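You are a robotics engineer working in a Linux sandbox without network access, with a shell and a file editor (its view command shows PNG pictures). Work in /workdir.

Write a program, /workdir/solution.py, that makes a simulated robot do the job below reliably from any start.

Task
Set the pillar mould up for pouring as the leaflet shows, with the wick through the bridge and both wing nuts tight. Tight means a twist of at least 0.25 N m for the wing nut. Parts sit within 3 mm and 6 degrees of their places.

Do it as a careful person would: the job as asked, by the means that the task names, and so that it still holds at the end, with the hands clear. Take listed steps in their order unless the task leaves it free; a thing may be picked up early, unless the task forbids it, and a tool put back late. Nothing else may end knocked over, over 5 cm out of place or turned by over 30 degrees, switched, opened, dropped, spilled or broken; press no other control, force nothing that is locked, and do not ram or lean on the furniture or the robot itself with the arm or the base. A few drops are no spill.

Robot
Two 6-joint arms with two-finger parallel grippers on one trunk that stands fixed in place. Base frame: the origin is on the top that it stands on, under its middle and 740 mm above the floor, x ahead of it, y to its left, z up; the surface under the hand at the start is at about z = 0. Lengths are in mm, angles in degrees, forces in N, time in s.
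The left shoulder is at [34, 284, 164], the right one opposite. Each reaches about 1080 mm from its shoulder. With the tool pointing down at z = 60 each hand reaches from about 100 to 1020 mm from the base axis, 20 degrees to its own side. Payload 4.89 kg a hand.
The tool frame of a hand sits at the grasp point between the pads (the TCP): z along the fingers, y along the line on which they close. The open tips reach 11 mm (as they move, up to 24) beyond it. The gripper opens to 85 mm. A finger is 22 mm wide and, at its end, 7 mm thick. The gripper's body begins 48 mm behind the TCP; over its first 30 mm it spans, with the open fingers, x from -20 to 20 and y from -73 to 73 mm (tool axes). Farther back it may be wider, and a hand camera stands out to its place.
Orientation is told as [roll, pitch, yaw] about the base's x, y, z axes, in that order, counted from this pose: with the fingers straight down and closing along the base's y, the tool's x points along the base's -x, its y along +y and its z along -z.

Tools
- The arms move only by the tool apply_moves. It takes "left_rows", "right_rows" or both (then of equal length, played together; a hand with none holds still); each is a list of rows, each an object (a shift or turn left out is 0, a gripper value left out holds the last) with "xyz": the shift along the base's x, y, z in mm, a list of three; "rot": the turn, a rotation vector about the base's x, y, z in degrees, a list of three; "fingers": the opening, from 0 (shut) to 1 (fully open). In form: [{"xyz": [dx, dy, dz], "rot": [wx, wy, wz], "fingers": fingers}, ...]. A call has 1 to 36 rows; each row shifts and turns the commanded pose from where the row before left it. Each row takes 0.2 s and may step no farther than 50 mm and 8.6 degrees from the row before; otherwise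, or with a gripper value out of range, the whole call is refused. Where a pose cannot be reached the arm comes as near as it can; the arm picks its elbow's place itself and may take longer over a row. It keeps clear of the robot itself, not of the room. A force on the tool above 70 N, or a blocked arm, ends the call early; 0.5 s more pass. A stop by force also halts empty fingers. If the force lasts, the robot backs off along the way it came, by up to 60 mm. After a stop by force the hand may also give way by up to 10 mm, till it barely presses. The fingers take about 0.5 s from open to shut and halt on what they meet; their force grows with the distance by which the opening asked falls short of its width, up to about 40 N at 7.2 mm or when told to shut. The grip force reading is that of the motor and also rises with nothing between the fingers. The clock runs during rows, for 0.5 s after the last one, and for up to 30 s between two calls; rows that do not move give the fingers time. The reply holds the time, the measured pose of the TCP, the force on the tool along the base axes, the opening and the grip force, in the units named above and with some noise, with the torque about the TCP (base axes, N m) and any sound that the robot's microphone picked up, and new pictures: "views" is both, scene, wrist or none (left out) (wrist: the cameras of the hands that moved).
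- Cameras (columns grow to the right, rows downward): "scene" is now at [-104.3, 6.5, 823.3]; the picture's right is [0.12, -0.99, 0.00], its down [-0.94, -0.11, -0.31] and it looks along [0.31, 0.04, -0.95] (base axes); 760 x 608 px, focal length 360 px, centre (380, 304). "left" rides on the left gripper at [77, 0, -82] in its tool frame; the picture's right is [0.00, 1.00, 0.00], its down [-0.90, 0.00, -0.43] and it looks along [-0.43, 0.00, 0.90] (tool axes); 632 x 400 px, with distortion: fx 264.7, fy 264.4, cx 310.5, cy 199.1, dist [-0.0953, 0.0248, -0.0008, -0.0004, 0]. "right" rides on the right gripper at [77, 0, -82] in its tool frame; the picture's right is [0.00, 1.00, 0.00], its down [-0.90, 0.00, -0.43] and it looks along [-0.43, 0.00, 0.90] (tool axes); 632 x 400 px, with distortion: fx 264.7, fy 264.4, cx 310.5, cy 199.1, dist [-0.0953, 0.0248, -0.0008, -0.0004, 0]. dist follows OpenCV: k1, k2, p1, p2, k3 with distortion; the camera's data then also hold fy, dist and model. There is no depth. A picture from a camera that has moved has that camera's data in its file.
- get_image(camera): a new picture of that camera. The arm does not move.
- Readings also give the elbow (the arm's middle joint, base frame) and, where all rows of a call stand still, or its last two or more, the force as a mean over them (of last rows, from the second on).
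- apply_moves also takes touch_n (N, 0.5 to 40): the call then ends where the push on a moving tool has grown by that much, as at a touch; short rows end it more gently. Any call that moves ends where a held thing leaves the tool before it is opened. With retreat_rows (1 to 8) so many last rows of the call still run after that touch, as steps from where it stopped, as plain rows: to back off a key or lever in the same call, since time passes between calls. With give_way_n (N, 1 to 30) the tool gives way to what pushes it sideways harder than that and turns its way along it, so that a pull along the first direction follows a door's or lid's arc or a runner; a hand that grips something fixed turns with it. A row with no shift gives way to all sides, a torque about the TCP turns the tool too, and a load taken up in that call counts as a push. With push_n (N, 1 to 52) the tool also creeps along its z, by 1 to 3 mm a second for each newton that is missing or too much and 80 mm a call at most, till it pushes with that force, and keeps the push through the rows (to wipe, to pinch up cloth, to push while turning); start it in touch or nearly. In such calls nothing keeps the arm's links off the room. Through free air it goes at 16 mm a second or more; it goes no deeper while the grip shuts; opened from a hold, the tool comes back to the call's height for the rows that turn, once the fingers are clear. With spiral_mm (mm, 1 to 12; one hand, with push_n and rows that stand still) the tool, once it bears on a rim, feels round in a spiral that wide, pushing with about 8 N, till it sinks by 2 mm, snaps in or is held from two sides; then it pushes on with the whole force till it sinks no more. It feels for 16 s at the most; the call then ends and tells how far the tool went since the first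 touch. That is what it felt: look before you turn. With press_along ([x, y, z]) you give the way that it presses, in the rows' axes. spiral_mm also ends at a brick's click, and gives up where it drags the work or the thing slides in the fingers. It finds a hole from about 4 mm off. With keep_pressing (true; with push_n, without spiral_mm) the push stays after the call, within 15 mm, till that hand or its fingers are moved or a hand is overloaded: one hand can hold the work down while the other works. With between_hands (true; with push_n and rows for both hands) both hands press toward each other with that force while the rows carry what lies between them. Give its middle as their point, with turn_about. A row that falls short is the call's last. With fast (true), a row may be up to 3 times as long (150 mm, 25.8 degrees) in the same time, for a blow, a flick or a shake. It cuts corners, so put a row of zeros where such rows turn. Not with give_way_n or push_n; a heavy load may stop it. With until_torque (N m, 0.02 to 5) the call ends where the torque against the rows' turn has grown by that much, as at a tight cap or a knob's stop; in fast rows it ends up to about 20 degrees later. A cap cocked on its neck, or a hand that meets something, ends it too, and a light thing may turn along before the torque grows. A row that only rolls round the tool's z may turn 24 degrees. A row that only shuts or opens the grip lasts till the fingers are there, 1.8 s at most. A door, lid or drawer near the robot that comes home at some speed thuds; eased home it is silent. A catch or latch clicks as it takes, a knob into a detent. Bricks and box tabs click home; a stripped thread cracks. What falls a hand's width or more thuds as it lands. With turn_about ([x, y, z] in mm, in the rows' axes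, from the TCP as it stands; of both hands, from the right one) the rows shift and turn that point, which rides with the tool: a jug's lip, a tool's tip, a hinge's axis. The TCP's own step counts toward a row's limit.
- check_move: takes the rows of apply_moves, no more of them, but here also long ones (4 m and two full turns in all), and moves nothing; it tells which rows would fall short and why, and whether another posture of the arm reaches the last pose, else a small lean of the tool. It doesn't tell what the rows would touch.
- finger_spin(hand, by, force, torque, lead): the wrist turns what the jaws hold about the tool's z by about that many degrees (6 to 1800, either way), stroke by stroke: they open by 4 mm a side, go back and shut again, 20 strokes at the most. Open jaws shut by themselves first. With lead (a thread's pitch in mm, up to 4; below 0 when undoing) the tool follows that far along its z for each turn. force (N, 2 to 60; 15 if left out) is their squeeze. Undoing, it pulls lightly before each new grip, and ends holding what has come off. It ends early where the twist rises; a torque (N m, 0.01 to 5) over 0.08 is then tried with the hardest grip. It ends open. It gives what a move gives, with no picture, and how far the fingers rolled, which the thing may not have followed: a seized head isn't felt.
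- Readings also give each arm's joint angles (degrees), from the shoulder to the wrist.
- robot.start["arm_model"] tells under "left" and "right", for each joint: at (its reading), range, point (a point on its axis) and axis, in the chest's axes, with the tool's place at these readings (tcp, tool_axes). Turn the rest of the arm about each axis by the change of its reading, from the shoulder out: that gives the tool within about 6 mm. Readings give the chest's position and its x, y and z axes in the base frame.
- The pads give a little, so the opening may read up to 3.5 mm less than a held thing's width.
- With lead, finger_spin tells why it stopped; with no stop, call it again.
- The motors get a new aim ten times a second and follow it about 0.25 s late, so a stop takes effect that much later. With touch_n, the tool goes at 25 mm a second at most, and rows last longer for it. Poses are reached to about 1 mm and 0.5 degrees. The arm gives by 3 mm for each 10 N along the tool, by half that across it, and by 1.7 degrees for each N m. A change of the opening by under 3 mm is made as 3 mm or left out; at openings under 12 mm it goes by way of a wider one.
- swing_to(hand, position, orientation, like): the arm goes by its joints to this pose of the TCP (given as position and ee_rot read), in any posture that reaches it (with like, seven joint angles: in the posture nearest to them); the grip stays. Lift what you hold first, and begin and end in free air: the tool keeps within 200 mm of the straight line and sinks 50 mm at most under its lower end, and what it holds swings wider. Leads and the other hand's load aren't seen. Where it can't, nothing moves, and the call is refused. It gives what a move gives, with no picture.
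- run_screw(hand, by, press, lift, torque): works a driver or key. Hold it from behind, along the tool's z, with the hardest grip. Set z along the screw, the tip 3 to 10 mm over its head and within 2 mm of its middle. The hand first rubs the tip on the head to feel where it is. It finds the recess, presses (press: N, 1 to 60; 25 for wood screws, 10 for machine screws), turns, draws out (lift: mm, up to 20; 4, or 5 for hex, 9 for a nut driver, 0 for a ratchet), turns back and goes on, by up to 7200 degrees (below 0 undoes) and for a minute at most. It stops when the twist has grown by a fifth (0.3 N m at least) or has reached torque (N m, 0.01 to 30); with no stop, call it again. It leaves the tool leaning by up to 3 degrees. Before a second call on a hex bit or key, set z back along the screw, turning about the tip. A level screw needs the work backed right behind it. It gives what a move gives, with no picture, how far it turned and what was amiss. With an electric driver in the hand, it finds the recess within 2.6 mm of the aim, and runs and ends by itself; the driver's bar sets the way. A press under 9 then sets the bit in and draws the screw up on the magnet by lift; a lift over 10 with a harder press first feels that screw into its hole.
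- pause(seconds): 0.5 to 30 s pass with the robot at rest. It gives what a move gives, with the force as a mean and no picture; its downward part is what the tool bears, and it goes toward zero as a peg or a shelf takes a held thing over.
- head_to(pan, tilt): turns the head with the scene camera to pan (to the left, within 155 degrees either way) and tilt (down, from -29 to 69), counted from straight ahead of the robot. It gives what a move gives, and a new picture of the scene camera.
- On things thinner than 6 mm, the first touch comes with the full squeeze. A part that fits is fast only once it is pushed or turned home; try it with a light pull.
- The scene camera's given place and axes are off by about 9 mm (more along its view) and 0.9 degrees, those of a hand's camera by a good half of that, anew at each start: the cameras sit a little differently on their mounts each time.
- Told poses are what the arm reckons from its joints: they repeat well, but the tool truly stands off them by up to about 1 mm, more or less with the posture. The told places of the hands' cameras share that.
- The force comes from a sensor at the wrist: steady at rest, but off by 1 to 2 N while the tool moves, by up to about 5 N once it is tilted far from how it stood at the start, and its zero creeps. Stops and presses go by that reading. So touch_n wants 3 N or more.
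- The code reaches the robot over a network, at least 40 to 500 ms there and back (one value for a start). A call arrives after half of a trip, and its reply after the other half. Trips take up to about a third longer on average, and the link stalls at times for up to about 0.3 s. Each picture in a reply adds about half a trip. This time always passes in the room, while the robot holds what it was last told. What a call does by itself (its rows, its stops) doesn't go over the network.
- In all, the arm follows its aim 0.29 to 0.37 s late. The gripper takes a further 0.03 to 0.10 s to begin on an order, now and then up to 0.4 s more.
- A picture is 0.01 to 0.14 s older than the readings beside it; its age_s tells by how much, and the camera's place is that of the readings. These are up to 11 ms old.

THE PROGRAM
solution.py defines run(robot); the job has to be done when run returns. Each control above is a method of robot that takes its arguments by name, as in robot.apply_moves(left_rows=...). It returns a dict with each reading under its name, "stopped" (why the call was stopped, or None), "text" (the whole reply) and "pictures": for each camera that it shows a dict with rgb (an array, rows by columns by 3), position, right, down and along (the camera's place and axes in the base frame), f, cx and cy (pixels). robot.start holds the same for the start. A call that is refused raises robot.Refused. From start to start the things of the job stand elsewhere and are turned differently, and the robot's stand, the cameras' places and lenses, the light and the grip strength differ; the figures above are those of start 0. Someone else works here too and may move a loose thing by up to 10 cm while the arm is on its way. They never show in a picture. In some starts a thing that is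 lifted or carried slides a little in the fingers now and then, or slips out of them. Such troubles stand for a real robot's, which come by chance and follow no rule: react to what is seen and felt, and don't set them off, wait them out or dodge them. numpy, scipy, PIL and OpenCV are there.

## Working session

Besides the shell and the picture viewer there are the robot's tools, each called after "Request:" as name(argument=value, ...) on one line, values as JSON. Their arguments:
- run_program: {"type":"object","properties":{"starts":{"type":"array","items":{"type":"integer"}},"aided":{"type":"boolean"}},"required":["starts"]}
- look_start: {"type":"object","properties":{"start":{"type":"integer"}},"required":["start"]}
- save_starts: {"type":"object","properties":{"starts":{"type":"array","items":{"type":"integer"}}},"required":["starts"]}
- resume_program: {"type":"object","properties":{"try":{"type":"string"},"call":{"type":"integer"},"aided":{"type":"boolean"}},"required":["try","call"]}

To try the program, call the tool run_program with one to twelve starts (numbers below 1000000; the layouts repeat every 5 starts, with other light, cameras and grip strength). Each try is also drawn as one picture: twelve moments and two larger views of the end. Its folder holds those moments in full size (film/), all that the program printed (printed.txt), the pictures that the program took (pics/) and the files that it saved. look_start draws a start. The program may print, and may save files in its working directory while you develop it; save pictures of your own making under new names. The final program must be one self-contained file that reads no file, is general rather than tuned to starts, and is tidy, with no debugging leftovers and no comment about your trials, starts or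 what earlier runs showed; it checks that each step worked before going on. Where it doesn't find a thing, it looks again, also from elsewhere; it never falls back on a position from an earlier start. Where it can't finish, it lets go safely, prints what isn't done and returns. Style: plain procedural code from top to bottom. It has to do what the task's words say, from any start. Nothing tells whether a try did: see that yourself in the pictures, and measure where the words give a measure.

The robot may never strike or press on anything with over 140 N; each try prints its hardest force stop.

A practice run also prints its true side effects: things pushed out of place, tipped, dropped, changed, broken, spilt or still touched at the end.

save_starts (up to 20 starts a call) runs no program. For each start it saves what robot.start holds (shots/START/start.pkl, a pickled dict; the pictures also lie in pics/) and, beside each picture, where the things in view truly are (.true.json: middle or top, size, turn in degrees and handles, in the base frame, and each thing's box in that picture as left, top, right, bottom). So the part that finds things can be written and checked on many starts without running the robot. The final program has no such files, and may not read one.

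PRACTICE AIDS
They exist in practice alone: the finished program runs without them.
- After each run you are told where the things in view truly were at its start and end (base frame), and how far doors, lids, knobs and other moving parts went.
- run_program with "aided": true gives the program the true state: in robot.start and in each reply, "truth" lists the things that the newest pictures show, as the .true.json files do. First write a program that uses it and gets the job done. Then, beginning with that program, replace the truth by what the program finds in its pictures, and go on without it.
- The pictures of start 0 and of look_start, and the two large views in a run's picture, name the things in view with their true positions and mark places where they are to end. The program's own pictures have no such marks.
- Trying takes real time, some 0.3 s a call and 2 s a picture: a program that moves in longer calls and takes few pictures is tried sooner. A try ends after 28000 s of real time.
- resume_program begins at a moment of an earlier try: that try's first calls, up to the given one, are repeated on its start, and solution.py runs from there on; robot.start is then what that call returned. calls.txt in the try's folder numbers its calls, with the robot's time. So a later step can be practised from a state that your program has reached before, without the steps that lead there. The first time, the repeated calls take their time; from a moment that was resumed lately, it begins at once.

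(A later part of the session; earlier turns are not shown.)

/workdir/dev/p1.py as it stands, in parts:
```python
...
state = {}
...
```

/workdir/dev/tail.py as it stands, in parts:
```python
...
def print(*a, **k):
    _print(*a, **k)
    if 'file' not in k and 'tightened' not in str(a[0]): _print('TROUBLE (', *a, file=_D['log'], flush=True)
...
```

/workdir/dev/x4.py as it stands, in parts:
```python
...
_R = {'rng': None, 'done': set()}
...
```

```bash
cd /workdir/dev; sed -n 401,770p p2.py; echo ------; cat tail.py; echo -----; cat x4.py
```

```text
    """Two hand poses: one to take the part as it lies, and one to set it down in a free place, as upright as can be.

    Where it can't be stood up at once, it is laid so that the next turn can do that.
    """
    take = TAKES[kind]
    hand = cloud(finger_lumps(take['open']) + finger_lumps(take['width']) + WRIST)
    places = [*state['vacant'], *carry(state['stand'], brick((-30, 0, 30), (-92, 92), [0]))]
    places = sorted(places, key=lambda place: apart(spot(*place), pose))
    maps = [relief(standing_bulk() + KEEP_OUT, place[2], 10, MAP_CORNER, MAP_SIZE) for place in places]
    for tilt_left in (0, take['rights'], 90, 180):
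        for grasp, held, lean in ways_to_take(kind, pose, tilt_left, hand)[:12]:
            if not reachable(*by_air(hand_pose(), grasp)):
                continue
            for (place, heights), swing in product(zip(places, maps), sorted(range(-150, 181, 30), key=abs)):
                down = leaning((0, 0, 0), heading(grasp) + swing, lean)
                middle = carry(down @ held, SHAPES['fallen ' + kind]['middle'])
                down[:3, 3] = np.subtract(place, (*middle[:2], depth(bulk(kind, down @ held))))
                if shortfall(heights, np.vstack([arm_points(down, hand), *bulk(kind, down @ held)])) > 7:
                    continue
                onward, tilt_after = [down], tilt(down @ held)
                if tilt_after > max(take['rights'] + 5, tilt(pose) - 40):
                    ways = ways_to_take(kind, down @ held, 90 if tilt_after > 125 else take['rights'], hand)
                    onward = [way[0] for way in ways]
                if (onward and abs(wrist_turn(down)) < 165
                        and reachable(*by_air(hand_pose(), grasp), *over(grasp, down), *over(down, onward[0]))):
                    return grasp, down
    raise RuntimeError('there is no clear way to stand it up')


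def over(start, end):
    return at_height(start, TRAVEL_Z), at_height(end, TRAVEL_Z), raised(end, 20)


def turn_up(kind, pose):
    """Takes a part that lies, with a leaning hand, and sets it down with the hand leaning the other way."""
    opening = TAKES[kind]['open']
    grasp, down = plan_turn(kind, pose)
    advance = (tip_reach(TAKES[kind]['width']) - tip_reach(opening)) * grasp[2, 2]
    go(*by_air(hand_pose(), raised(grasp, 130)), opening=opening)
    go(raised(grasp, 15), step=5, touch_n=8)
    sink(grasp[2, 3] - advance - 2, 4)
    go(raised(hand_pose(), advance + 0.3), step=1)
    grip(0)
    if reading('gripper_width') > 1.2:
        state['taken'] = kind, hand_pose(), opening, 0
        up, across, above = over(hand_pose(), down)
        go(raised(hand_pose(), 20), step=5)
        go(up, across, raised(above, 100), step=25)
        go(above, step=5, touch_n=8)
        sink(down[2, 3] - 15, 4)
        state['taken'] = None
    grip(opening)
    go(raised(hand_pose(), 40), step=5)


def stand_up(kind, in_any_case):
    """Stands each dropped part of this kind up in a free place, unless it can be taken as it is."""
    for turn in range(6):
        for pose in find_dropped(kind):
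            if tilt(pose) > 8 or pose[2, 3] > BOARD_Z + 5 or apart(pose, state['stand']) < 75 or in_any_case and not turn:
                print(f'{kind}: it lies tilted by {tilt(pose):.0f} degrees; setting it right')
                turn_up(kind, pose)
                break
        else:
            return


# ---------------------------------------------------------------- the job

STEPS = [('seal', spot(0, 0, 14)), ('wick', spot(0, 0, 31)), ('shell', spot(0, 0, 17, 90)), ('shell', spot(0, 0, 17, -90)),
         ('band', spot(0, 0, 61)), ('collar', spot(0, 0, 99)), ('bridge', spot(0, 0, 121)),
         ('nut', spot(POST_X, 0, 136)), ('nut', spot(-POST_X, 0, 136))]
ROUND = range(0, 360, 15)
# grasp: the TCP in the part's frame, at one of the yaws; open, shut, free: the openings to come in, hold and let go;
# slide: how far the part tends to shift, tilt and twist between the pads; entry: the height of its foot where it can
# first touch; pushes: the forces that it may be lowered with.
HOLDS = {
    'seal': dict(grasp=(0, 0, 33), yaws=ROUND, open=58, shut=38, free=54, slide=(1, 3, 0), entry=24.5, pushes=(4, 4)),
    'wick': dict(grasp=(0, 0, 107), yaws=ROUND, open=30, shut=0, free=20, slide=(0.3, 1, 0), entry=35, pushes=(4,)),
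    'shell': dict(grasp=(22, 0, 104), yaws=(90, -90), open=24, shut=0, free=9.5, slide=(0.5, 0, 1), entry=35, pushes=(4, 4)),
    'band': dict(grasp=(0, 0, 25), yaws=ROUND, open=74, shut=52, free=74, slide=(1, 3, 0), entry=107, pushes=(4, 8)),
    'collar': dict(grasp=(0, 0, 23), yaws=ROUND, open=74, shut=52, free=74, slide=(1, 3, 0), entry=107, pushes=(4, 8)),
    'bridge': dict(grasp=(0, 0, 25.5), yaws=(0, 180), open=40, shut=0, free=40, slide=(1, 3, 0), entry=142, pushes=(4, 8, 12)),
    'nut': dict(grasp=(0, 0, 26), yaws=(0, 180), open=36, shut=0, free=46, slide=(1, 3, 10), entry=142, pushes=(4, 8, 12)),
}
NUT_DOWN_Z = 129
LOWEST_OVER_WICK = 92.5


def stroke_start():
    return wrist_middle() + 120


def seats_for(kind, seat, held):
    """The ways that the held part may sit on its seat with the hand clear of the posts, the easiest for the wrist first."""
    if kind in ('shell', 'bridge'):
        yaws = (0, 180) if kind == 'bridge' else (0,)
    else:
        hand_yaws = {'seal': (42, 138, -42, -138), 'wick': (42, 138, -42, -138), 'band': (0, 180), 'collar': (0, 180),
                     'nut': [stroke_start() - heading(state['stand'])]}[kind]
        yaws = [yaw - heading(inv(held)) for yaw in hand_yaws]
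    return sorted((seat @ spot(0, 0, 0, yaw) for yaw in yaws), key=lambda s: abs(wrist_turn(state['stand'] @ s @ inv(held))))


def plan(kind, part, seat):
    """Chooses a grasp that is clear of the other things and in reach, both at the part and at its seat."""
    hold, lumps, options = HOLDS[kind], standing_bulk(), []
    for yaw in hold['yaws']:
        for lean in (0, 5, -5, 10, -10):
            grasp = spot(*hold['grasp'], yaw) @ frame(turn=(0, lean, 0))
            gap = clearance(part @ grasp, hold['open'], lumps)
            awkward = abs(wrap(heading(part @ grasp) + 90 * SIDE[state['hand']]))
            if gap > -3:
                options.append((awkward + 12 * abs(lean) + 10 * max(0, 15 - gap), grasp))
    for _, grasp in sorted(options, key=lambda pair: pair[0])[:30]:
        for way in seats_for(kind, seat, inv(grasp))[:2]:
            if reachable(*by_air(hand_pose(), part @ grasp), *by_air(part @ grasp, state['stand'] @ way @ grasp)):
                return grasp, way
    raise RuntimeError('there is no clear way to take it')


def refit(kind, part, view, limit):
    pose, merit = fit(kind, part, [view], level_spread(kind, 2))
    if merit < 0.75 * SHAPES[kind]['enough'] or apart(pose, part) > limit:
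        raise RuntimeError('it is not where it was seen')
    return pose


def holding(kind):
    return HOLDS[kind]['shut'] + 1.2 < reading('gripper_width') < HOLDS[kind]['open'] - 8


def pick(kind, seat, looks):
    """Takes a loose part up. Gives the way that it is to sit on its seat."""
    hold = HOLDS[kind]
    first, part = seek(kind, looks)
    state['before'] = state['before'] or [first, look_from(own(*OVER_STAND))]
    grasp, way = plan(kind, part, seat)
    above = at_height(part @ grasp, max(175, (part @ grasp)[2, 3] + 90))
    asides = [above @ spot(x, y, 0) for x, y in ((25, 40), (25, -40), (-20, 40), (-20, -40))]
    aside = next((pose for pose in asides if reachable(*by_air(hand_pose(), pose))), above)
    far = look(*by_air(hand_pose(), aside), opening=hold['open'])
    guesses = [alike(kind, guess, part) for z in SHAPES[kind]['floors']
               for guess in candidates(kind, [first, far], part[:2, 3] - 15, part[:2, 3] + 15, z, 1)]
    if not guesses:
        raise RuntimeError('it is not where it was seen')
    near = look(above, raised(guesses[0] @ grasp, 35))
    part, _ = max((fit(kind, guess, [first, far, near], level_spread(kind, 4)) for guess in guesses), key=lambda pair: pair[1])
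    part = refit(kind, part, near, 4)
    go(raised(part @ grasp, 35))
    part = refit(kind, part, look(part @ grasp, step=5, touch_n=8), 3)
    settle(part @ grasp)
    state['taken'], state['held'] = (kind, hand_pose(), hold['open'], hold['shut']), inv(grasp)
    grip(hold['shut'])
    view = look()
    if not holding(kind):
        raise RuntimeError('the fingers closed on nothing')
    held = inv(view['pose']) @ part
    held[1, 3] = inv(grasp)[1, 3]
    part = view['pose'] @ held
    if len(SHAPES[kind]['yaws']) > 1:
        part, _ = fit(kind, part, [view], (0.5, 0.3, 0, 0, 0, 3), pivot=view['pose'], reaches=(3, 2, 1.5))
    state['held'], state['outline'] = inv(view['pose']) @ part, outline(kind, part, view)
    state['highest'] = state['held'][2, 3]
    state['vacant'].append((*part[:2, 3], BOARD_Z * (part[2, 3] > BOARD_Z / 2)))
    return way


def follow_held(kind, view):
    """Brings the held part's pose in the hand up to date from a view: it may have slid."""
    if not holding(kind):
        raise RuntimeError('it slipped out of the fingers')
    shift, lean, twist = HOLDS[kind]['slide']
    state['held'][2, 3] = min(state['held'][2, 3], state['highest'])
    pivot, fits = view['pose'] @ spot(*state['held'][:2, 3], -18), []
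    for drop, turn in ((0, 0), (2.5, 0), (5, 0), (0, 2.3 * lean), (0, -2.3 * lean)):
        guess = pivot @ frame((0, 0, -drop), (0, turn, 0)) @ inv(pivot) @ view['pose'] @ state['held']
        pose, merit = fit(kind, guess, [view], (shift, 0.3, 1, 0, lean, twist), pivot=pivot, edges=state['outline'])
        fits.append((merit - 0.01 * drop - 0.005 * abs(turn), pose))
    merit, pose = max(fits, key=lambda pair: pair[0])
    if merit > 0.3:
        state['held'] = inv(view['pose']) @ pose
    if tilt(state['held']) > 13:
        raise RuntimeError('it has turned in the fingers')


def hand_for(seat):
    return state['stand'] @ seat @ inv(state['held'])


def above_seat(seat):
    return hand_pose()[2, 3] - hand_for(seat)[2, 3]


def lower_onto(kind, seat, slack):
    """From just over its seat, lowers the held part by touch. Tells whether it went home, to within the slack."""
    if kind == 'shell':
        sink(hand_for(seat)[2, 3] + 13, 4)
        if above_seat(seat) > 15:
            return False
        go(at_height(hand_for(seat @ spot(-0.3, 0, 0)), hand_pose()[2, 3]), step=1)
    lowest = max(hand_for(seat)[2, 3] - 4, LOWEST_OVER_WICK if kind == 'band' else 0)
    for push in HOLDS[kind]['pushes']:
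        sink(lowest, push)
        if above_seat(seat) < 2.5 or hand_pose()[2, 3] < lowest + 1:
            return True
    follow_held(kind, look())
    lean = (hand_pose() @ state['held'])[:2, 2]
    if kind == 'seal' and np.linalg.norm(lean) > 0.06:
        low_side = lean / np.linalg.norm(lean)
        go(spot(*(2.5 * low_side), 0.5) @ hand_pose(), step=1)
        play([{'xyz': [*(-0.4 * low_side), -1]}] * 6, touch_n=10)
        sink(hand_pose()[2, 3] - 3, 8)
        follow_held(kind, look())
        slack = max(slack, 4)
    return above_seat(seat) < slack


def aim(kind, view):
    """Tells whether the held part and the stand are known well enough from this view to go on."""
    follow_held(kind, view)
    return follow_stand(view, bulk(kind, view['pose'] @ state['held']))


def put(kind, seat):
    """Sets the held part on its seat and opens the fingers. A shell comes in from its own side."""
    beside, entry = (at_height(seat @ spot(gap * (kind == 'shell'), 0, 0), HOLDS[kind]['entry'] + 7) for gap in (25, 3))
    arrived = False
    for slack in (2.5, 3, 4, 5, 5):
        if not arrived:
            bring(kind, hand_for(beside))
            arrived = aim(kind, look())
        if arrived:
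            go(at_height(hand_for(entry), max(hand_pose()[2, 3], hand_for(entry)[2, 3])), step=5)
            arrived = aim(kind, look(hand_for(entry), step=5, touch_n=8))
        if arrived:
            settle(hand_for(entry))
            if lower_onto(kind, seat, slack):
                grip(HOLDS[kind]['free'])
                state['taken'], state['half turns'] = None, 0
                return
            go(raised(hand_pose(), 8), step=4)
    raise RuntimeError('it would not go onto its seat')


def seated(kind, seat):
    """Draws the hand back and looks, if need be from several sides, whether the part sits on its seat."""
    go(raised(hand_pose(), 15), step=5)
    seats = [seat]
    if kind == 'nut':
        seats = [at_height(seat, z) @ spot(0, 0, 0, yaw) for z in (NUT_DOWN_Z, seat[2, 3]) for yaw in range(0, 180, 15)]
    middle = (state['stand'] @ seat)[:2, 3]
    yaws = [heading(hand_pose()), *(wrist_middle() + turn for turn in (-50, 50))]
    for yaw in yaws:
        view = look(*by_air(hand_pose(), spot(*middle, 200, yaw)), step=25)
        follow_stand(view, bulk(kind, state['stand'] @ seat))
        lumps = mounted_bulk() + [carry(state['stand'], post) for post in POSTS]
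        places = [state['stand'] @ way for way in seats]
        fits = [fit(kind, place, [view], level_spread(kind, 1.5, 1.5), lumps) for place in places]
        for place, (pose, merit) in zip(places, fits):
            if merit > 0.8 * SHAPES[kind]['enough'] and np.linalg.norm((pose - place)[:3, 3]) < 3:
                return True
    return False


def roll(angle, stride, shift=(0, 0, 0)):
    n = 1 + int(abs(angle) / stride)
    return [{'xyz': [float(d) / n for d in shift], 'rot': [0, 0, angle / n]}] * n


def tighten(seat):
    """Runs a nut on its stud down by half turns and tightens it."""
    post, drift, free = (state['stand'] @ seat)[:2, 3], np.zeros(2), HOLDS['nut']['free']
    for stroke in range(16):
        z = max(seat[2, 3] + HOLDS['nut']['grasp'][2] - 0.625 * state['half turns'], 157)
        if stroke:
            play([{'fingers': free / 85}] + roll(120 - wrist_turn(hand_pose()), 23))
        elif apart(hand_pose(), state['stand'] @ seat) > 8 or hand_pose()[2, 3] > z + 10:
            go(*by_air(hand_pose(), spot(*post, z + 30, stroke_start())), opening=free)
            sink(z, 6)
        go(spot(*post, z, stroke_start()))
        idle = reading('torque')[2]
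        press = {'xyz': [0, 0, -1 if stroke == 0 else 0]}
        if not play([{'fingers': 0}, press] + roll(-180, 15.1, (*drift, -0.625 * (z > 157))), until_torque=0.2):
            break
        state['half turns'] += 1
        drift = np.clip(drift + 0.08 * reading('wrist_force')[:2], -3, 3)
    else:
        grip(free)
        raise RuntimeError('the nut does not bind')
    pressed = False
    while wrist_turn(hand_pose()) > -165:
        play(roll(-4, 2.1))
        twist = reading('torque')[2] - idle
        if twist > 0.2 and not pressed:
            pressed = play([{'xyz': [0, 0, -1]}] * 4)
        if twist > 0.62:
            break
    play(roll(6, 3.1) + [{'xyz': [0, 0, 4 * pressed]}])
    grip(free)
    if twist <= 0.62 or state['half turns'] < 7:
        raise RuntimeError('the nut did not come tight')
    print(f'nut: tightened to {twist:.2f} N m')


def let_go():
    """Puts whatever the hand holds back where it was taken from, and draws the hand up."""
    if state['taken']:
        kind, pose, opening, shut = state['taken']
        if reading('gripper_width') > shut + 1.2:
            bring(kind, pose)
            sink(pose[2, 3] - 4, 4)
            grip(opening)
    state['taken'] = None
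    rise()


def mount(kind, seat):
    """Does one step of the leaflet. After a trouble it looks at how things stand and goes on from there."""
    state['half turns'], state['before'] = 0, []
    for attempt in range(7):
        try:
            if attempt:
                let_go()
            if not (attempt and seated(kind, seat)):
                if state['before']:
                    stand_up(kind, attempt > 2)
                put(kind, pick(kind, seat, len(SURVEYS) if attempt else 2))
            if kind == 'nut':
                tighten(seat)
            if not seated(kind, seat):
                raise RuntimeError('it does not sit on its seat')
            state['mounted'].append((kind, seat))
            return
        except (RuntimeError, state['robot'].Refused) as trouble:
            print(f'{kind}: {trouble}')
    raise RuntimeError(f'the {kind} could not be mounted')


def get_ready():
    """Brings the hands away from the wall, and lets each find the stand. Ends with the left arm parked."""
    for hand in ('left', 'right'):
        state['hand'] = hand
        state['bias'][hand] = carry(hand_pose(), CAMERA_AT) - state['robot'].start['pictures'][hand]['position']
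        play([{'xyz': [-5, 0, 8]}] * 4, touch_n=10)
        go(at_height(spot(-40, 0, 0) @ hand_pose(), 400))
    go(*(own(*corner) for corner in WAY_TO_PARK))
    state['hand'] = 'left'
    go(own(*READY))
    calibrate()
    change_hands()
    calibrate()


def run(robot):
    state.update(robot=robot, reply=robot.start, bias={}, eye={}, white={}, mounted=[], loose=[], vacant=[], taken=None)
    try:
        get_ready()
        for kind, seat in STEPS:
            mount(kind, seat)
        print('The mould is set up and both wing nuts are tight.')
    except (RuntimeError, robot.Refused) as trouble:
        print(f'Stopped: {trouble}. Not done:', ', '.join(kind for kind, _ in STEPS[len(state['mounted']):]))
    with suppress(RuntimeError, robot.Refused):
        let_go()
        go(own(*READY), opening=85)
------


# ======== development hooks
import pickle as _pk, sys as _sys
np.set_printoptions(precision=1, suppress=True, linewidth=200)
_FULL = {'stand': 'mould stand', 'seal': 'pink mould seal', 'wick': 'long wick', 'shell': 'mould shell', 'band': 'orange clamp', 'collar': 'blue pouring', 'bridge': 'wick bridge', 'nut': 'wing nut'}
_D = {'n': 0, 'truth': None, 'log': open('log.txt', 'w'), 'kind': 'stand'}
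def _log(*a): print(*a, file=_D['log'], flush=True)
def _true(kind, near):
    out = []
    for t in _D['truth'] or []:
        if _FULL[kind] in t['name']:
            a = t['yaw']; p = np.array(t['centre'][:2] + [t['foot_top_z'][0]])
            if kind == 'shell': a += 90; p = p - 13.65 * np.array([np.cos(np.radians(a)), np.sin(np.radians(a)), 0])
            out.append((spot(*p, a), t['tilt']))
    return min(out, key=lambda o: np.linalg.norm((o[0] - near)[:3, 3])) if out else None
_look, _fit, _play, _mount, _held, _plan = look, fit, play, mount, follow_held, plan
def look(*a, **k):
    v = _look(*a, **k); r = state['reply']; tag = _sys._getframe(1).f_code.co_name.strip('<>'); _D['truth'] = r.get('truth')
    name = '%03d_%s_%s' % (_D['n'], _D['kind'], tag); _D['n'] += 1
    _pk.dump({'pic': r['pictures'][state['hand']], 'pose': v['pose'], 'truth': r.get('truth'), 'w': float(v['opening']), 'h': state['hand'],
              'state': {k: state.get(k) for k in ('eye', 'white', 'stand', 'mounted', 'bias', 'held', 'outline', 'loose', 'ground', 'vacant')}}, open(name + '.pkl', 'wb'))
    _log('LOOK', name, 't', r['t'], v['pose'][:3, 3], 'yaw %.0f' % heading(v['pose']), 'w', v['opening'])
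    return v
def fit(kind, guess, *a, **k):
    M, q = _fit(kind, guess, *a, **k); who = _sys._getframe(1).f_code.co_name
    if not kind.startswith('fallen') and (not {'find', 'seated'} & {who, _sys._getframe(2).f_code.co_name} or q > 0.35):
        t = _true(kind, M); d = inv(guess) @ M
        _log('   fit', who, kind, 'q %.2f' % q, M[:3, 3], 'moved', d[:3, 3], rotvec(d), '' if t is None else 'err %s yaw %.0f tilt %s' % ((M - t[0])[:3, 3], wrap(heading(M) - heading(t[0]), 180), t[1]))
    return M, q
def play(rows, **k):
    ok = _play(rows, **k); r = state['reply']; who = _sys._getframe(1).f_code.co_name
    if who != 'go' or not ok or r.get('sound'): _log('  ', who, len(rows), 'ok' if ok else r['stopped'][:70], hand_pose()[:3, 3], 'yaw %.0f' % heading(hand_pose()), 'F', reading('wrist_force'), 'Tz %.2f' % reading('torque')[2], 'w', reading('gripper_width'), r.get('sound') or '')
    return ok
def follow_held(kind, view):
    try: _held(kind, view)
    finally:
        X = state['held']; t = _true(kind, view['pose'] @ X)
        _log('   HELD', kind, X[:3, 3], rotvec(X @ spot(0, 0, 0, -heading(X))), '' if t is None else 'true %s yaw %.0f tilt %s' % ((inv(view['pose']) @ t[0])[:3, 3], wrap(heading(t[0]) - heading(view['pose'])), t[1]))
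def plan(kind, part, *a):
    g, w = _plan(kind, part, *a); _log('   PLAN', kind, 'yaw %.0f' % heading(part @ g), 'lean', rotvec(spot(0, 0, 0, -heading(g)) @ g), 'gap %.0f' % clearance(part @ g, HOLDS[kind]['open'], standing_bulk()))
    return g, w
def mount(kind, seat):
    _D['kind'] = kind; _log('=====', kind)
    _mount(kind, seat)
_print, _low, _reach = print, low_way, reachable
def print(*a, **k):
    _print(*a, **k)
    if 'file' not in k and 'tightened' not in str(a[0]): _print('TROUBLE (', *a, file=_D['log'], flush=True)
def low_way(kind, goal):
    w = _low(kind, goal); foot = [round((p @ state['held'])[2, 3]) for p in w[::2]]
    _log('   WAY', kind, 'ground', state['ground'], foot); return w
def reachable(*p):
    ok = _reach(*p)
    if not ok and _sys._getframe(1).f_code.co_name == 'bring': _log('   WAY unreachable')
    return ok
_any, _turn, _chg = find_any_way_up, plan_turn, changes
def _truths(kind): return [(t['centre'], t['tilt']) for t in _D['truth'] or [] if _FULL[kind] in t['name']]
def changes(kind, view, earlier):
    r = _chg(kind, view, earlier); _log('   CHANGES', [(round(s), place_of(x, 20).round().tolist()) for s, x in r], _truths(kind)); return r
def find_any_way_up(kind, views, patch, floors, others):
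    M, q = _any(kind, views, patch, floors, others); m = carry(M, SHAPES['fallen ' + kind]['middle'])
    _log('   ANY', kind, 'at', place_of(patch, 20), 'q %.2f' % q, m, 'tilt %.0f' % tilt(M), 'xz %.2f' % M[2, 0], _truths(kind))
    _pk.dump({'kind': kind, 'n': _D['n'], 'views': len(views), 'patch': patch, 'floors': floors, 'others': others, 'pose': M, 'q': q}, open('any_%03d.pkl' % _D['n'], 'wb'))
    return M, q
def plan_turn(kind, pose):
    a, b = _turn(kind, pose)
    _log('   TURN', *[(p[:3, 3].round().tolist(), round(heading(p)), round(rotvec(spot(0, 0, 0, -heading(p)) @ p)[1])) for p in (a, b)]); return a, b
-----

# ======== injected drops
_bring = bring
_R = {'rng': None, 'done': set()}
DROP_KINDS = ('seal', 'wick', 'shell', 'band', 'collar', 'bridge', 'nut')
def bring(kind, goal):
    key = len(state['mounted'])
    if _sys._getframe(1).f_code.co_name != 'put' or key in _R['done'] or kind not in DROP_KINDS: return _bring(kind, goal)
    _R['done'].add(key)
    rng = _R['rng'] = _R['rng'] or np.random.default_rng(int(abs(state['robot'].start['left_position'][0] * 10)) + SEED)
    way = low_way(kind, goal); n = rng.integers(1, int(len(way) * REACH))
    rows = [row for row in rows_through(way[:n], 22) if np.linalg.norm([*row['xyz'], *row.get('rot', [])]) > 0.5]
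    play(rows)
    H = hand_pose(); lean = rng.choice([-1, 1]) * {'seal': 50, 'wick': 35, 'shell': 20, 'band': 55, 'collar': 55, 'bridge': 0, 'nut': 55}[kind]
    up = {'wick': 10, 'shell': 0}.get(kind, rng.uniform(40, 110))
    go(raised(H, up + 1)); 
    if clearance(hand_pose(), 60, standing_bulk()) > 60: go(hand_pose() @ frame(turn=(0, lean, 0)))
    play([{'fingers': min(1, (reading('gripper_width') + 14) / 85)}, STILL, STILL, STILL]); go(raised(hand_pose(), 100)); play([{'fingers': 0}])
    _log('INJECT', kind, H[:3, 3], 'up %.0f' % up, 'lean', lean)
    raise RuntimeError('injected drop')
SEED, REACH = 0, 0.75
```

```bash
cd /workdir/dev; cat >> x4.py <<'EOF'
class _Enough(Exception): pass
_turn_up, _pick, _run = turn_up, pick, run
_R['turns'] = Counter(); _R['picks'] = Counter()
def turn_up(kind, pose):
    _R['turns'][len(state['mounted'])] += 1
    if _R['turns'][len(state['mounted'])] > 4: raise _Enough('turns')
    _turn_up(kind, pose)
def pick(kind, *a):
    _R['picks'][len(state['mounted'])] += 1
    if _R['picks'][len(state['mounted'])] > 3: raise _Enough('picks')
    return _pick(kind, *a)
def tighten(seat):
    if len(state['mounted']) == 8: raise _Enough('all done')
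def run(robot):
    try: _run(robot)
    except _Enough as e: print('ENOUGH', e)
EOF
cat p1.py p2.py tail.py x4.py > ../solution.py; python -m py_compile ../solution.py; cat res.py; cat h1.py; ls ..
```

```text
def restore(robot, f):
    import glob
    d = _pk.load(open(glob.glob(f)[0], 'rb'))
    state.update(d['state']); state.update(robot=robot, reply=robot.start, hand=d['h'], taken=None)
    return d
def tr(kind):
    return [(t['centre'], t['tilt'], t['yaw']) for t in state['reply'].get('truth') or [] if _FULL[kind] in t['name']]
import pickle,glob,time,os,sys,numpy as np
exec(open('/workdir/dev/p1.py').read()+open('/workdir/dev/p2.py').read())
np.set_printoptions(precision=1,suppress=True,linewidth=200)
FULL = {'stand': 'mould stand', 'seal': 'pink mould seal', 'wick': 'long wick', 'shell': 'mould shell', 'band': 'orange clamp', 'collar': 'blue pouring', 'bridge': 'wick bridge', 'nut': 'wing nut'}
def load(f):
    d=pickle.load(open(glob.glob(f)[0],'rb')); v=make_view(d['pic'],d['h'],d['pose'],d['w']); v['truth']=d['truth']
    state.update({k:x for k,x in d['state'].items() if x is not None}); state['hand']=d['h']; return v
def case(f):
    a=pickle.load(open(f,'rb')); run=os.path.dirname(f)
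    a['vs']=[load(f'{run}/%03d_*.pkl'%i) for i in range(a['n']-a['views'],a['n'])]
    if 'patch' not in a:
        fs=sorted(glob.glob(f'{run}/*_look_from.pkl')); k=a['kind']
        ref=[load(x) for x in fs if f'_{k}_' in os.path.basename(x)][:2]
        now=[load(x) for x in fs if int(os.path.basename(x)[:3])<a['n']-a['views']][-2:]
        a['patch']=max([p for v,e in zip(now,ref) for p in changes(k,v,e)],key=lambda p:p[0])[1]
        load(f'{run}/%03d_*.pkl'%(a['n']-1))
    ts=[t for v in a['vs'] for t in v['truth'] or [] if FULL[a['kind']] in t['name']]
    a['t']=min(ts,key=lambda t:np.linalg.norm(t['centre'][:2]-place_of(a['patch'],20))) if ts else None
    return a
def reachable(*p): return True
def hand_pose(): return own(*READY)
def show(p): return (p[:3, 3].round().tolist(), round(heading(p)), round(rotvec(spot(0, 0, 0, -heading(p)) @ p)[1]))
def draw(v,kind,M,others=(),size=300,half=70,centre=None):
    s=size/(2*half)
    E=SHAPES[kind]['edges']; P=carry(M,E[:,:3]); uv=project(v,P); seen=showing(kind,E,(inv(M)@camera(v))[:3,3]-E[:,:3])
    vis=unhidden(v,skyline(v,[carry(M,B) for B in SHAPES[kind]['hides']]+list(others)),P)
    c=(uv.min(0)+uv.max(0))/2 if centre is None else project(v,np.array([centre],float))[0]
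    A=np.array([[-s,0,(c[0]+half)*s],[0,-s,(c[1]+half)*s]])
    im=cv2.warpAffine(v['rgb'][:,:,::-1].clip(0,255).astype(np.uint8),A,(size,size),flags=cv2.INTER_CUBIC)
    for q,a,b in zip(uv,seen,vis):
        if a: cv2.circle(im,tuple(((A[:,:2]@q+A[:,2])*16).astype(int)),12,(0,255,0) if b else (0,0,255),-1,cv2.LINE_AA,4)
    return im
def sheet(ims,cols,out='/workdir/tmp/m.png'):
    ims=list(ims)
    while len(ims)%cols: ims.append(ims[0]*0)
    cv2.imwrite(out,np.vstack([np.hstack(ims[i:i+cols]) for i in range(0,len(ims),cols)]))
class _Robot: start=pickle.load(open('/workdir/shots/0/start.pkl','rb'))
state['robot']=_Robot
__pycache__
dev
pics
runs
shots
solution.py
start0
tmp
```

Request:
run_program(starts=[20,21,22,23], aided=true)

```text
start 20: the program ran to its end; ended at 543 s after 199 calls; force stops 0; side effects: none; picture: runs/038_start20/film.png
truly, at the start (base frame, mm): mould stand middle [188.0, 30.0, 71.0], turned -85.0 degrees; pink mould seal middle [113.0, 287.0, 23.0], turned -86.0 degrees; long wick middle [119.0, 203.0, 66.0], turned -86.0 degrees; mould shell middle [208.0, 300.0, 57.0], turned -86.0 degrees; mould shell middle [215.0, 212.0, 57.0], turned -86.0 degrees; orange clamp band middle [103.0, -167.0, 20.0], turned -83.0 degrees; wick bridge middle [193.0, -203.0, 24.0], turned -83.0 degrees; wing nut middle [32.0, -182.0, 22.0], turned -83.0 degrees; pillar mould leaflet middle [441.0, 61.0, 133.0], turned -101.0 degrees; room door lever middle [563.0, 711.0, 281.0], turned to -0.0 degrees (shut 0.0, open 40.0)
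truly, at the end (base frame, mm): mould stand middle [188.0, 30.0, 71.0], turned -85.0 degrees; pink mould seal middle [188.0, 30.0, 28.0], turned -95.0 degrees; long wick middle [119.0, 203.0, 66.0], turned -86.0 degrees; mould shell middle [208.0, 300.0, 57.0], turned -86.0 degrees; mould shell middle [215.0, 212.0, 57.0], turned -86.0 degrees; orange clamp band middle [103.0, -167.0, 20.0], turned -83.0 degrees; blue pouring collar middle [113.0, -259.0, 23.0], turned -83.0 degrees; wick bridge middle [193.0, -203.0, 24.0], turned -83.0 degrees; wing nut middle [32.0, -182.0, 22.0], turned -83.0 degrees; wing nut middle [41.0, -261.0, 22.0], turned -83.0 degrees; pillar mould leaflet middle [441.0, 61.0, 133.0], turned -101.0 degrees; shell board middle [168.0, 253.0, 7.0], turned -86.0 degrees; collar board middle [116.0, -212.0, 11.0], turned -83.0 degrees
truly, parts that move: room door lever turns from 0 (shut) to 40 (open) degrees: -0 at the start, -0 to -0 on the way, -0 at the end
seal: injected drop
seal: it does not sit on its seat
seal: it lies tilted by 0 degrees; setting it right
seal: there is no clear way to stand it up
seal: it lies tilted by 0 degrees; setting it right
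seal: there is no clear way to stand it up
seal: it lies tilted by 0 degrees; setting it right
seal: there is no clear way to stand it up
seal: it lies tilted by 0 degrees; setting it right
seal: there is no clear way to stand it up
seal: it lies tilted by 0 degrees; setting it right
ENOUGH turns

start 21: the program ran to its end; ended at 1857 s after 775 calls; force stops 0; side effects: none; picture: runs/038_start21/film.png
truly, at the start (base frame, mm): mould stand middle [201.0, 7.0, 71.0], turned -57.0 degrees; pink mould seal middle [175.0, 294.0, 23.0], turned -110.0 degrees; long wick middle [147.0, 215.0, 66.0], turned -110.0 degrees; mould shell middle [267.0, 267.0, 57.0], turned -110.0 degrees; mould shell middle [237.0, 184.0, 57.0], turned -110.0 degrees; orange clamp band middle [105.0, -184.0, 20.0], turned -84.0 degrees; blue pouring collar middle [115.0, -276.0, 23.0], turned -84.0 degrees; wick bridge middle [195.0, -221.0, 24.0], turned -84.0 degrees; wing nut middle [34.0, -198.0, 22.0], turned -84.0 degrees; pillar mould leaflet middle [483.0, 58.0, 133.0], turned -88.0 degrees; shell board middle [211.0, 240.0, 7.0], turned -110.0 degrees
truly, at the end (base frame, mm): mould stand middle [201.0, 7.0, 71.0], turned -57.0 degrees; pink mould seal middle [202.0, 7.0, 25.0], turned -138.0 degrees; long wick middle [201.0, 6.0, 85.0], turned -98.0 degrees; mould shell middle [191.0, -2.0, 62.0], turned 128.0 degrees; mould shell middle [213.0, 15.0, 62.0], turned -52.0 degrees; orange clamp band middle [202.0, 7.0, 69.0], turned 117.0 degrees; blue pouring collar middle [202.0, 7.0, 115.0], turned 158.0 degrees; wick bridge middle [202.0, 7.0, 130.0], turned -57.0 degrees; wing nut middle [93.0, -224.0, 19.0], turned 140.0 degrees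; wing nut middle [44.0, -278.0, 22.0], turned -84.0 degrees; collar board middle [120.0, -230.0, 11.0], turned -84.0 degrees
seal: injected drop
wick: injected drop
shell: injected drop
shell: injected drop
shell: it lies tilted by 90 degrees; setting it right
shell: it lies tilted by 89 degrees; setting it right
band: injected drop
collar: injected drop
collar: it lies tilted by 17 degrees; setting it right
bridge: injected drop
nut: injected drop
nut: it lies tilted by 86 degrees; setting it right
nut: it lies tilted by 90 degrees; setting it right
nut: it lies tilted by 116 degrees; setting it right
nut: it lies tilted by 92 degrees; setting it right
nut: it lies tilted by 99 degrees; setting it right
ENOUGH turns

start 22: the program ran to its end; ended at 1656 s after 679 calls; force stops 0; side effects: none; picture: runs/038_start22/film.png
truly, at the start (base frame, mm): mould stand middle [148.0, 25.0, 71.0], turned -90.0 degrees; pink mould seal middle [89.0, 267.0, 23.0], turned -81.0 degrees; long wick middle [102.0, 184.0, 66.0], turned -81.0 degrees; mould shell middle [183.0, 287.0, 57.0], turned -81.0 degrees; mould shell middle [196.0, 200.0, 57.0], turned -81.0 degrees; orange clamp band middle [99.0, -139.0, 20.0], turned -87.0 degrees; blue pouring collar middle [104.0, -231.0, 23.0], turned -87.0 degrees; wick bridge middle [188.0, -180.0, 24.0], turned -87.0 degrees; wing nut middle [28.0, -149.0, 22.0], turned -87.0 degrees; wing nut middle [32.0, -229.0, 22.0], turned -87.0 degrees; pillar mould leaflet middle [482.0, -74.0, 133.0], turned -82.0 degrees; room door lever middle [563.0, 711.0, 281.0], turned to -0.0 degrees (shut 0.0, open 40.0)
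truly, at the end (base frame, mm): mould stand middle [147.0, 25.0, 71.0], turned -90.0 degrees; pink mould seal middle [147.0, 26.0, 25.0], turned -140.0 degrees; long wick middle [147.0, 26.0, 85.0], turned -120.0 degrees; mould shell middle [134.0, 26.0, 62.0], turned 90.0 degrees; mould shell middle [161.0, 26.0, 62.0], turned -89.0 degrees; orange clamp band middle [147.0, 26.0, 69.0], turned -97.0 degrees; blue pouring collar middle [147.0, 26.0, 110.0], turned -119.0 degrees; wick bridge middle [147.0, 25.0, 125.0], turned -90.0 degrees; wing nut middle [148.0, -31.0, 147.0], turned -116.0 degrees; wing nut middle [147.0, 81.0, 147.0], turned 63.0 degrees; shell board middle [146.0, 237.0, 7.0], turned -81.0 degrees; collar board middle [110.0, -184.0, 11.0], turned -87.0 degrees; pillar mould leaflet middle [482.0, -74.0, 133.0], turned -82.0 degrees
truly, parts that move: room door lever turns from 0 (shut) to 40 (open) degrees: -0 at the start, -0 to -0 on the way, -0 at the end
seal: injected drop
wick: injected drop
shell: injected drop
shell: injected drop
shell: it lies tilted by 90 degrees; setting it right
band: injected drop
band: it lies tilted by 47 degrees; setting it right
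collar: injected drop
bridge: injected drop
nut: injected drop
nut: the arm fell short
ENOUGH all done

start 23: the program ran to its end; ended at 1857 s after 655 calls; force stops 0; side effects: none; picture: runs/038_start23/film.png
truly, at the start (base frame, mm): mould stand middle [152.0, 19.0, 71.0], turned -88.0 degrees; pink mould seal middle [162.0, 298.0, 23.0], turned -100.0 degrees; long wick middle [147.0, 216.0, 66.0], turned -100.0 degrees; mould shell middle [258.0, 287.0, 57.0], turned -100.0 degrees; mould shell middle [242.0, 200.0, 57.0], turned -100.0 degrees; orange clamp band middle [169.0, -139.0, 20.0], turned -100.0 degrees; blue pouring collar middle [154.0, -230.0, 23.0], turned -100.0 degrees; wing nut middle [97.0, -133.0, 22.0], turned -100.0 degrees; wing nut middle [84.0, -212.0, 22.0], turned -100.0 degrees; pillar mould leaflet middle [476.0, 30.0, 133.0], turned -101.0 degrees; room door lever middle [563.0, 711.0, 281.0], turned to -0.0 degrees (shut 0.0, open 40.0); collar board middle [170.0, -186.0, 11.0], turned -100.0 degrees
truly, at the end (base frame, mm): mould stand middle [152.0, 19.0, 71.0], turned -88.0 degrees; long wick middle [152.0, 20.0, 85.0], turned -143.0 degrees; mould shell middle [138.0, 19.0, 62.0], turned 91.0 degrees; mould shell middle [166.0, 20.0, 62.0], turned -88.0 degrees; orange clamp band middle [152.0, 19.0, 69.0], turned -145.0 degrees; blue pouring collar middle [152.0, 19.0, 110.0], turned -92.0 degrees; wick bridge middle [245.0, -199.0, 24.0], turned -94.0 degrees; wing nut middle [98.0, -133.0, 22.0], turned -100.0 degrees; wing nut middle [84.0, -212.0, 22.0], turned -100.0 degrees; collar board middle [170.0, -186.0, 11.0], turned -100.0 degrees; pillar mould leaflet middle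 [476.0, 30.0, 133.0], turned -101.0 degrees
truly, parts that move: room door lever turns from 0 (shut) to 40 (open) degrees: -0 at the start, -0 to -0 on the way, -0 at the end
seal: injected drop
wick: injected drop
shell: injected drop
shell: it lies tilted by 90 degrees; setting it right
shell: it lies tilted by 90 degrees; setting it right
shell: injected drop
shell: it lies tilted by 91 degrees; setting it right
band: injected drop
collar: injected drop
bridge: injected drop
bridge: it lies tilted by 2 degrees; setting it right
bridge: it lies tilted by 3 degrees; setting it right
bridge: it lies tilted by 3 degrees; setting it right
bridge: it lies tilted by 3 degrees; setting it right
bridge: it lies tilted by 3 degrees; setting it right
ENOUGH turns
```

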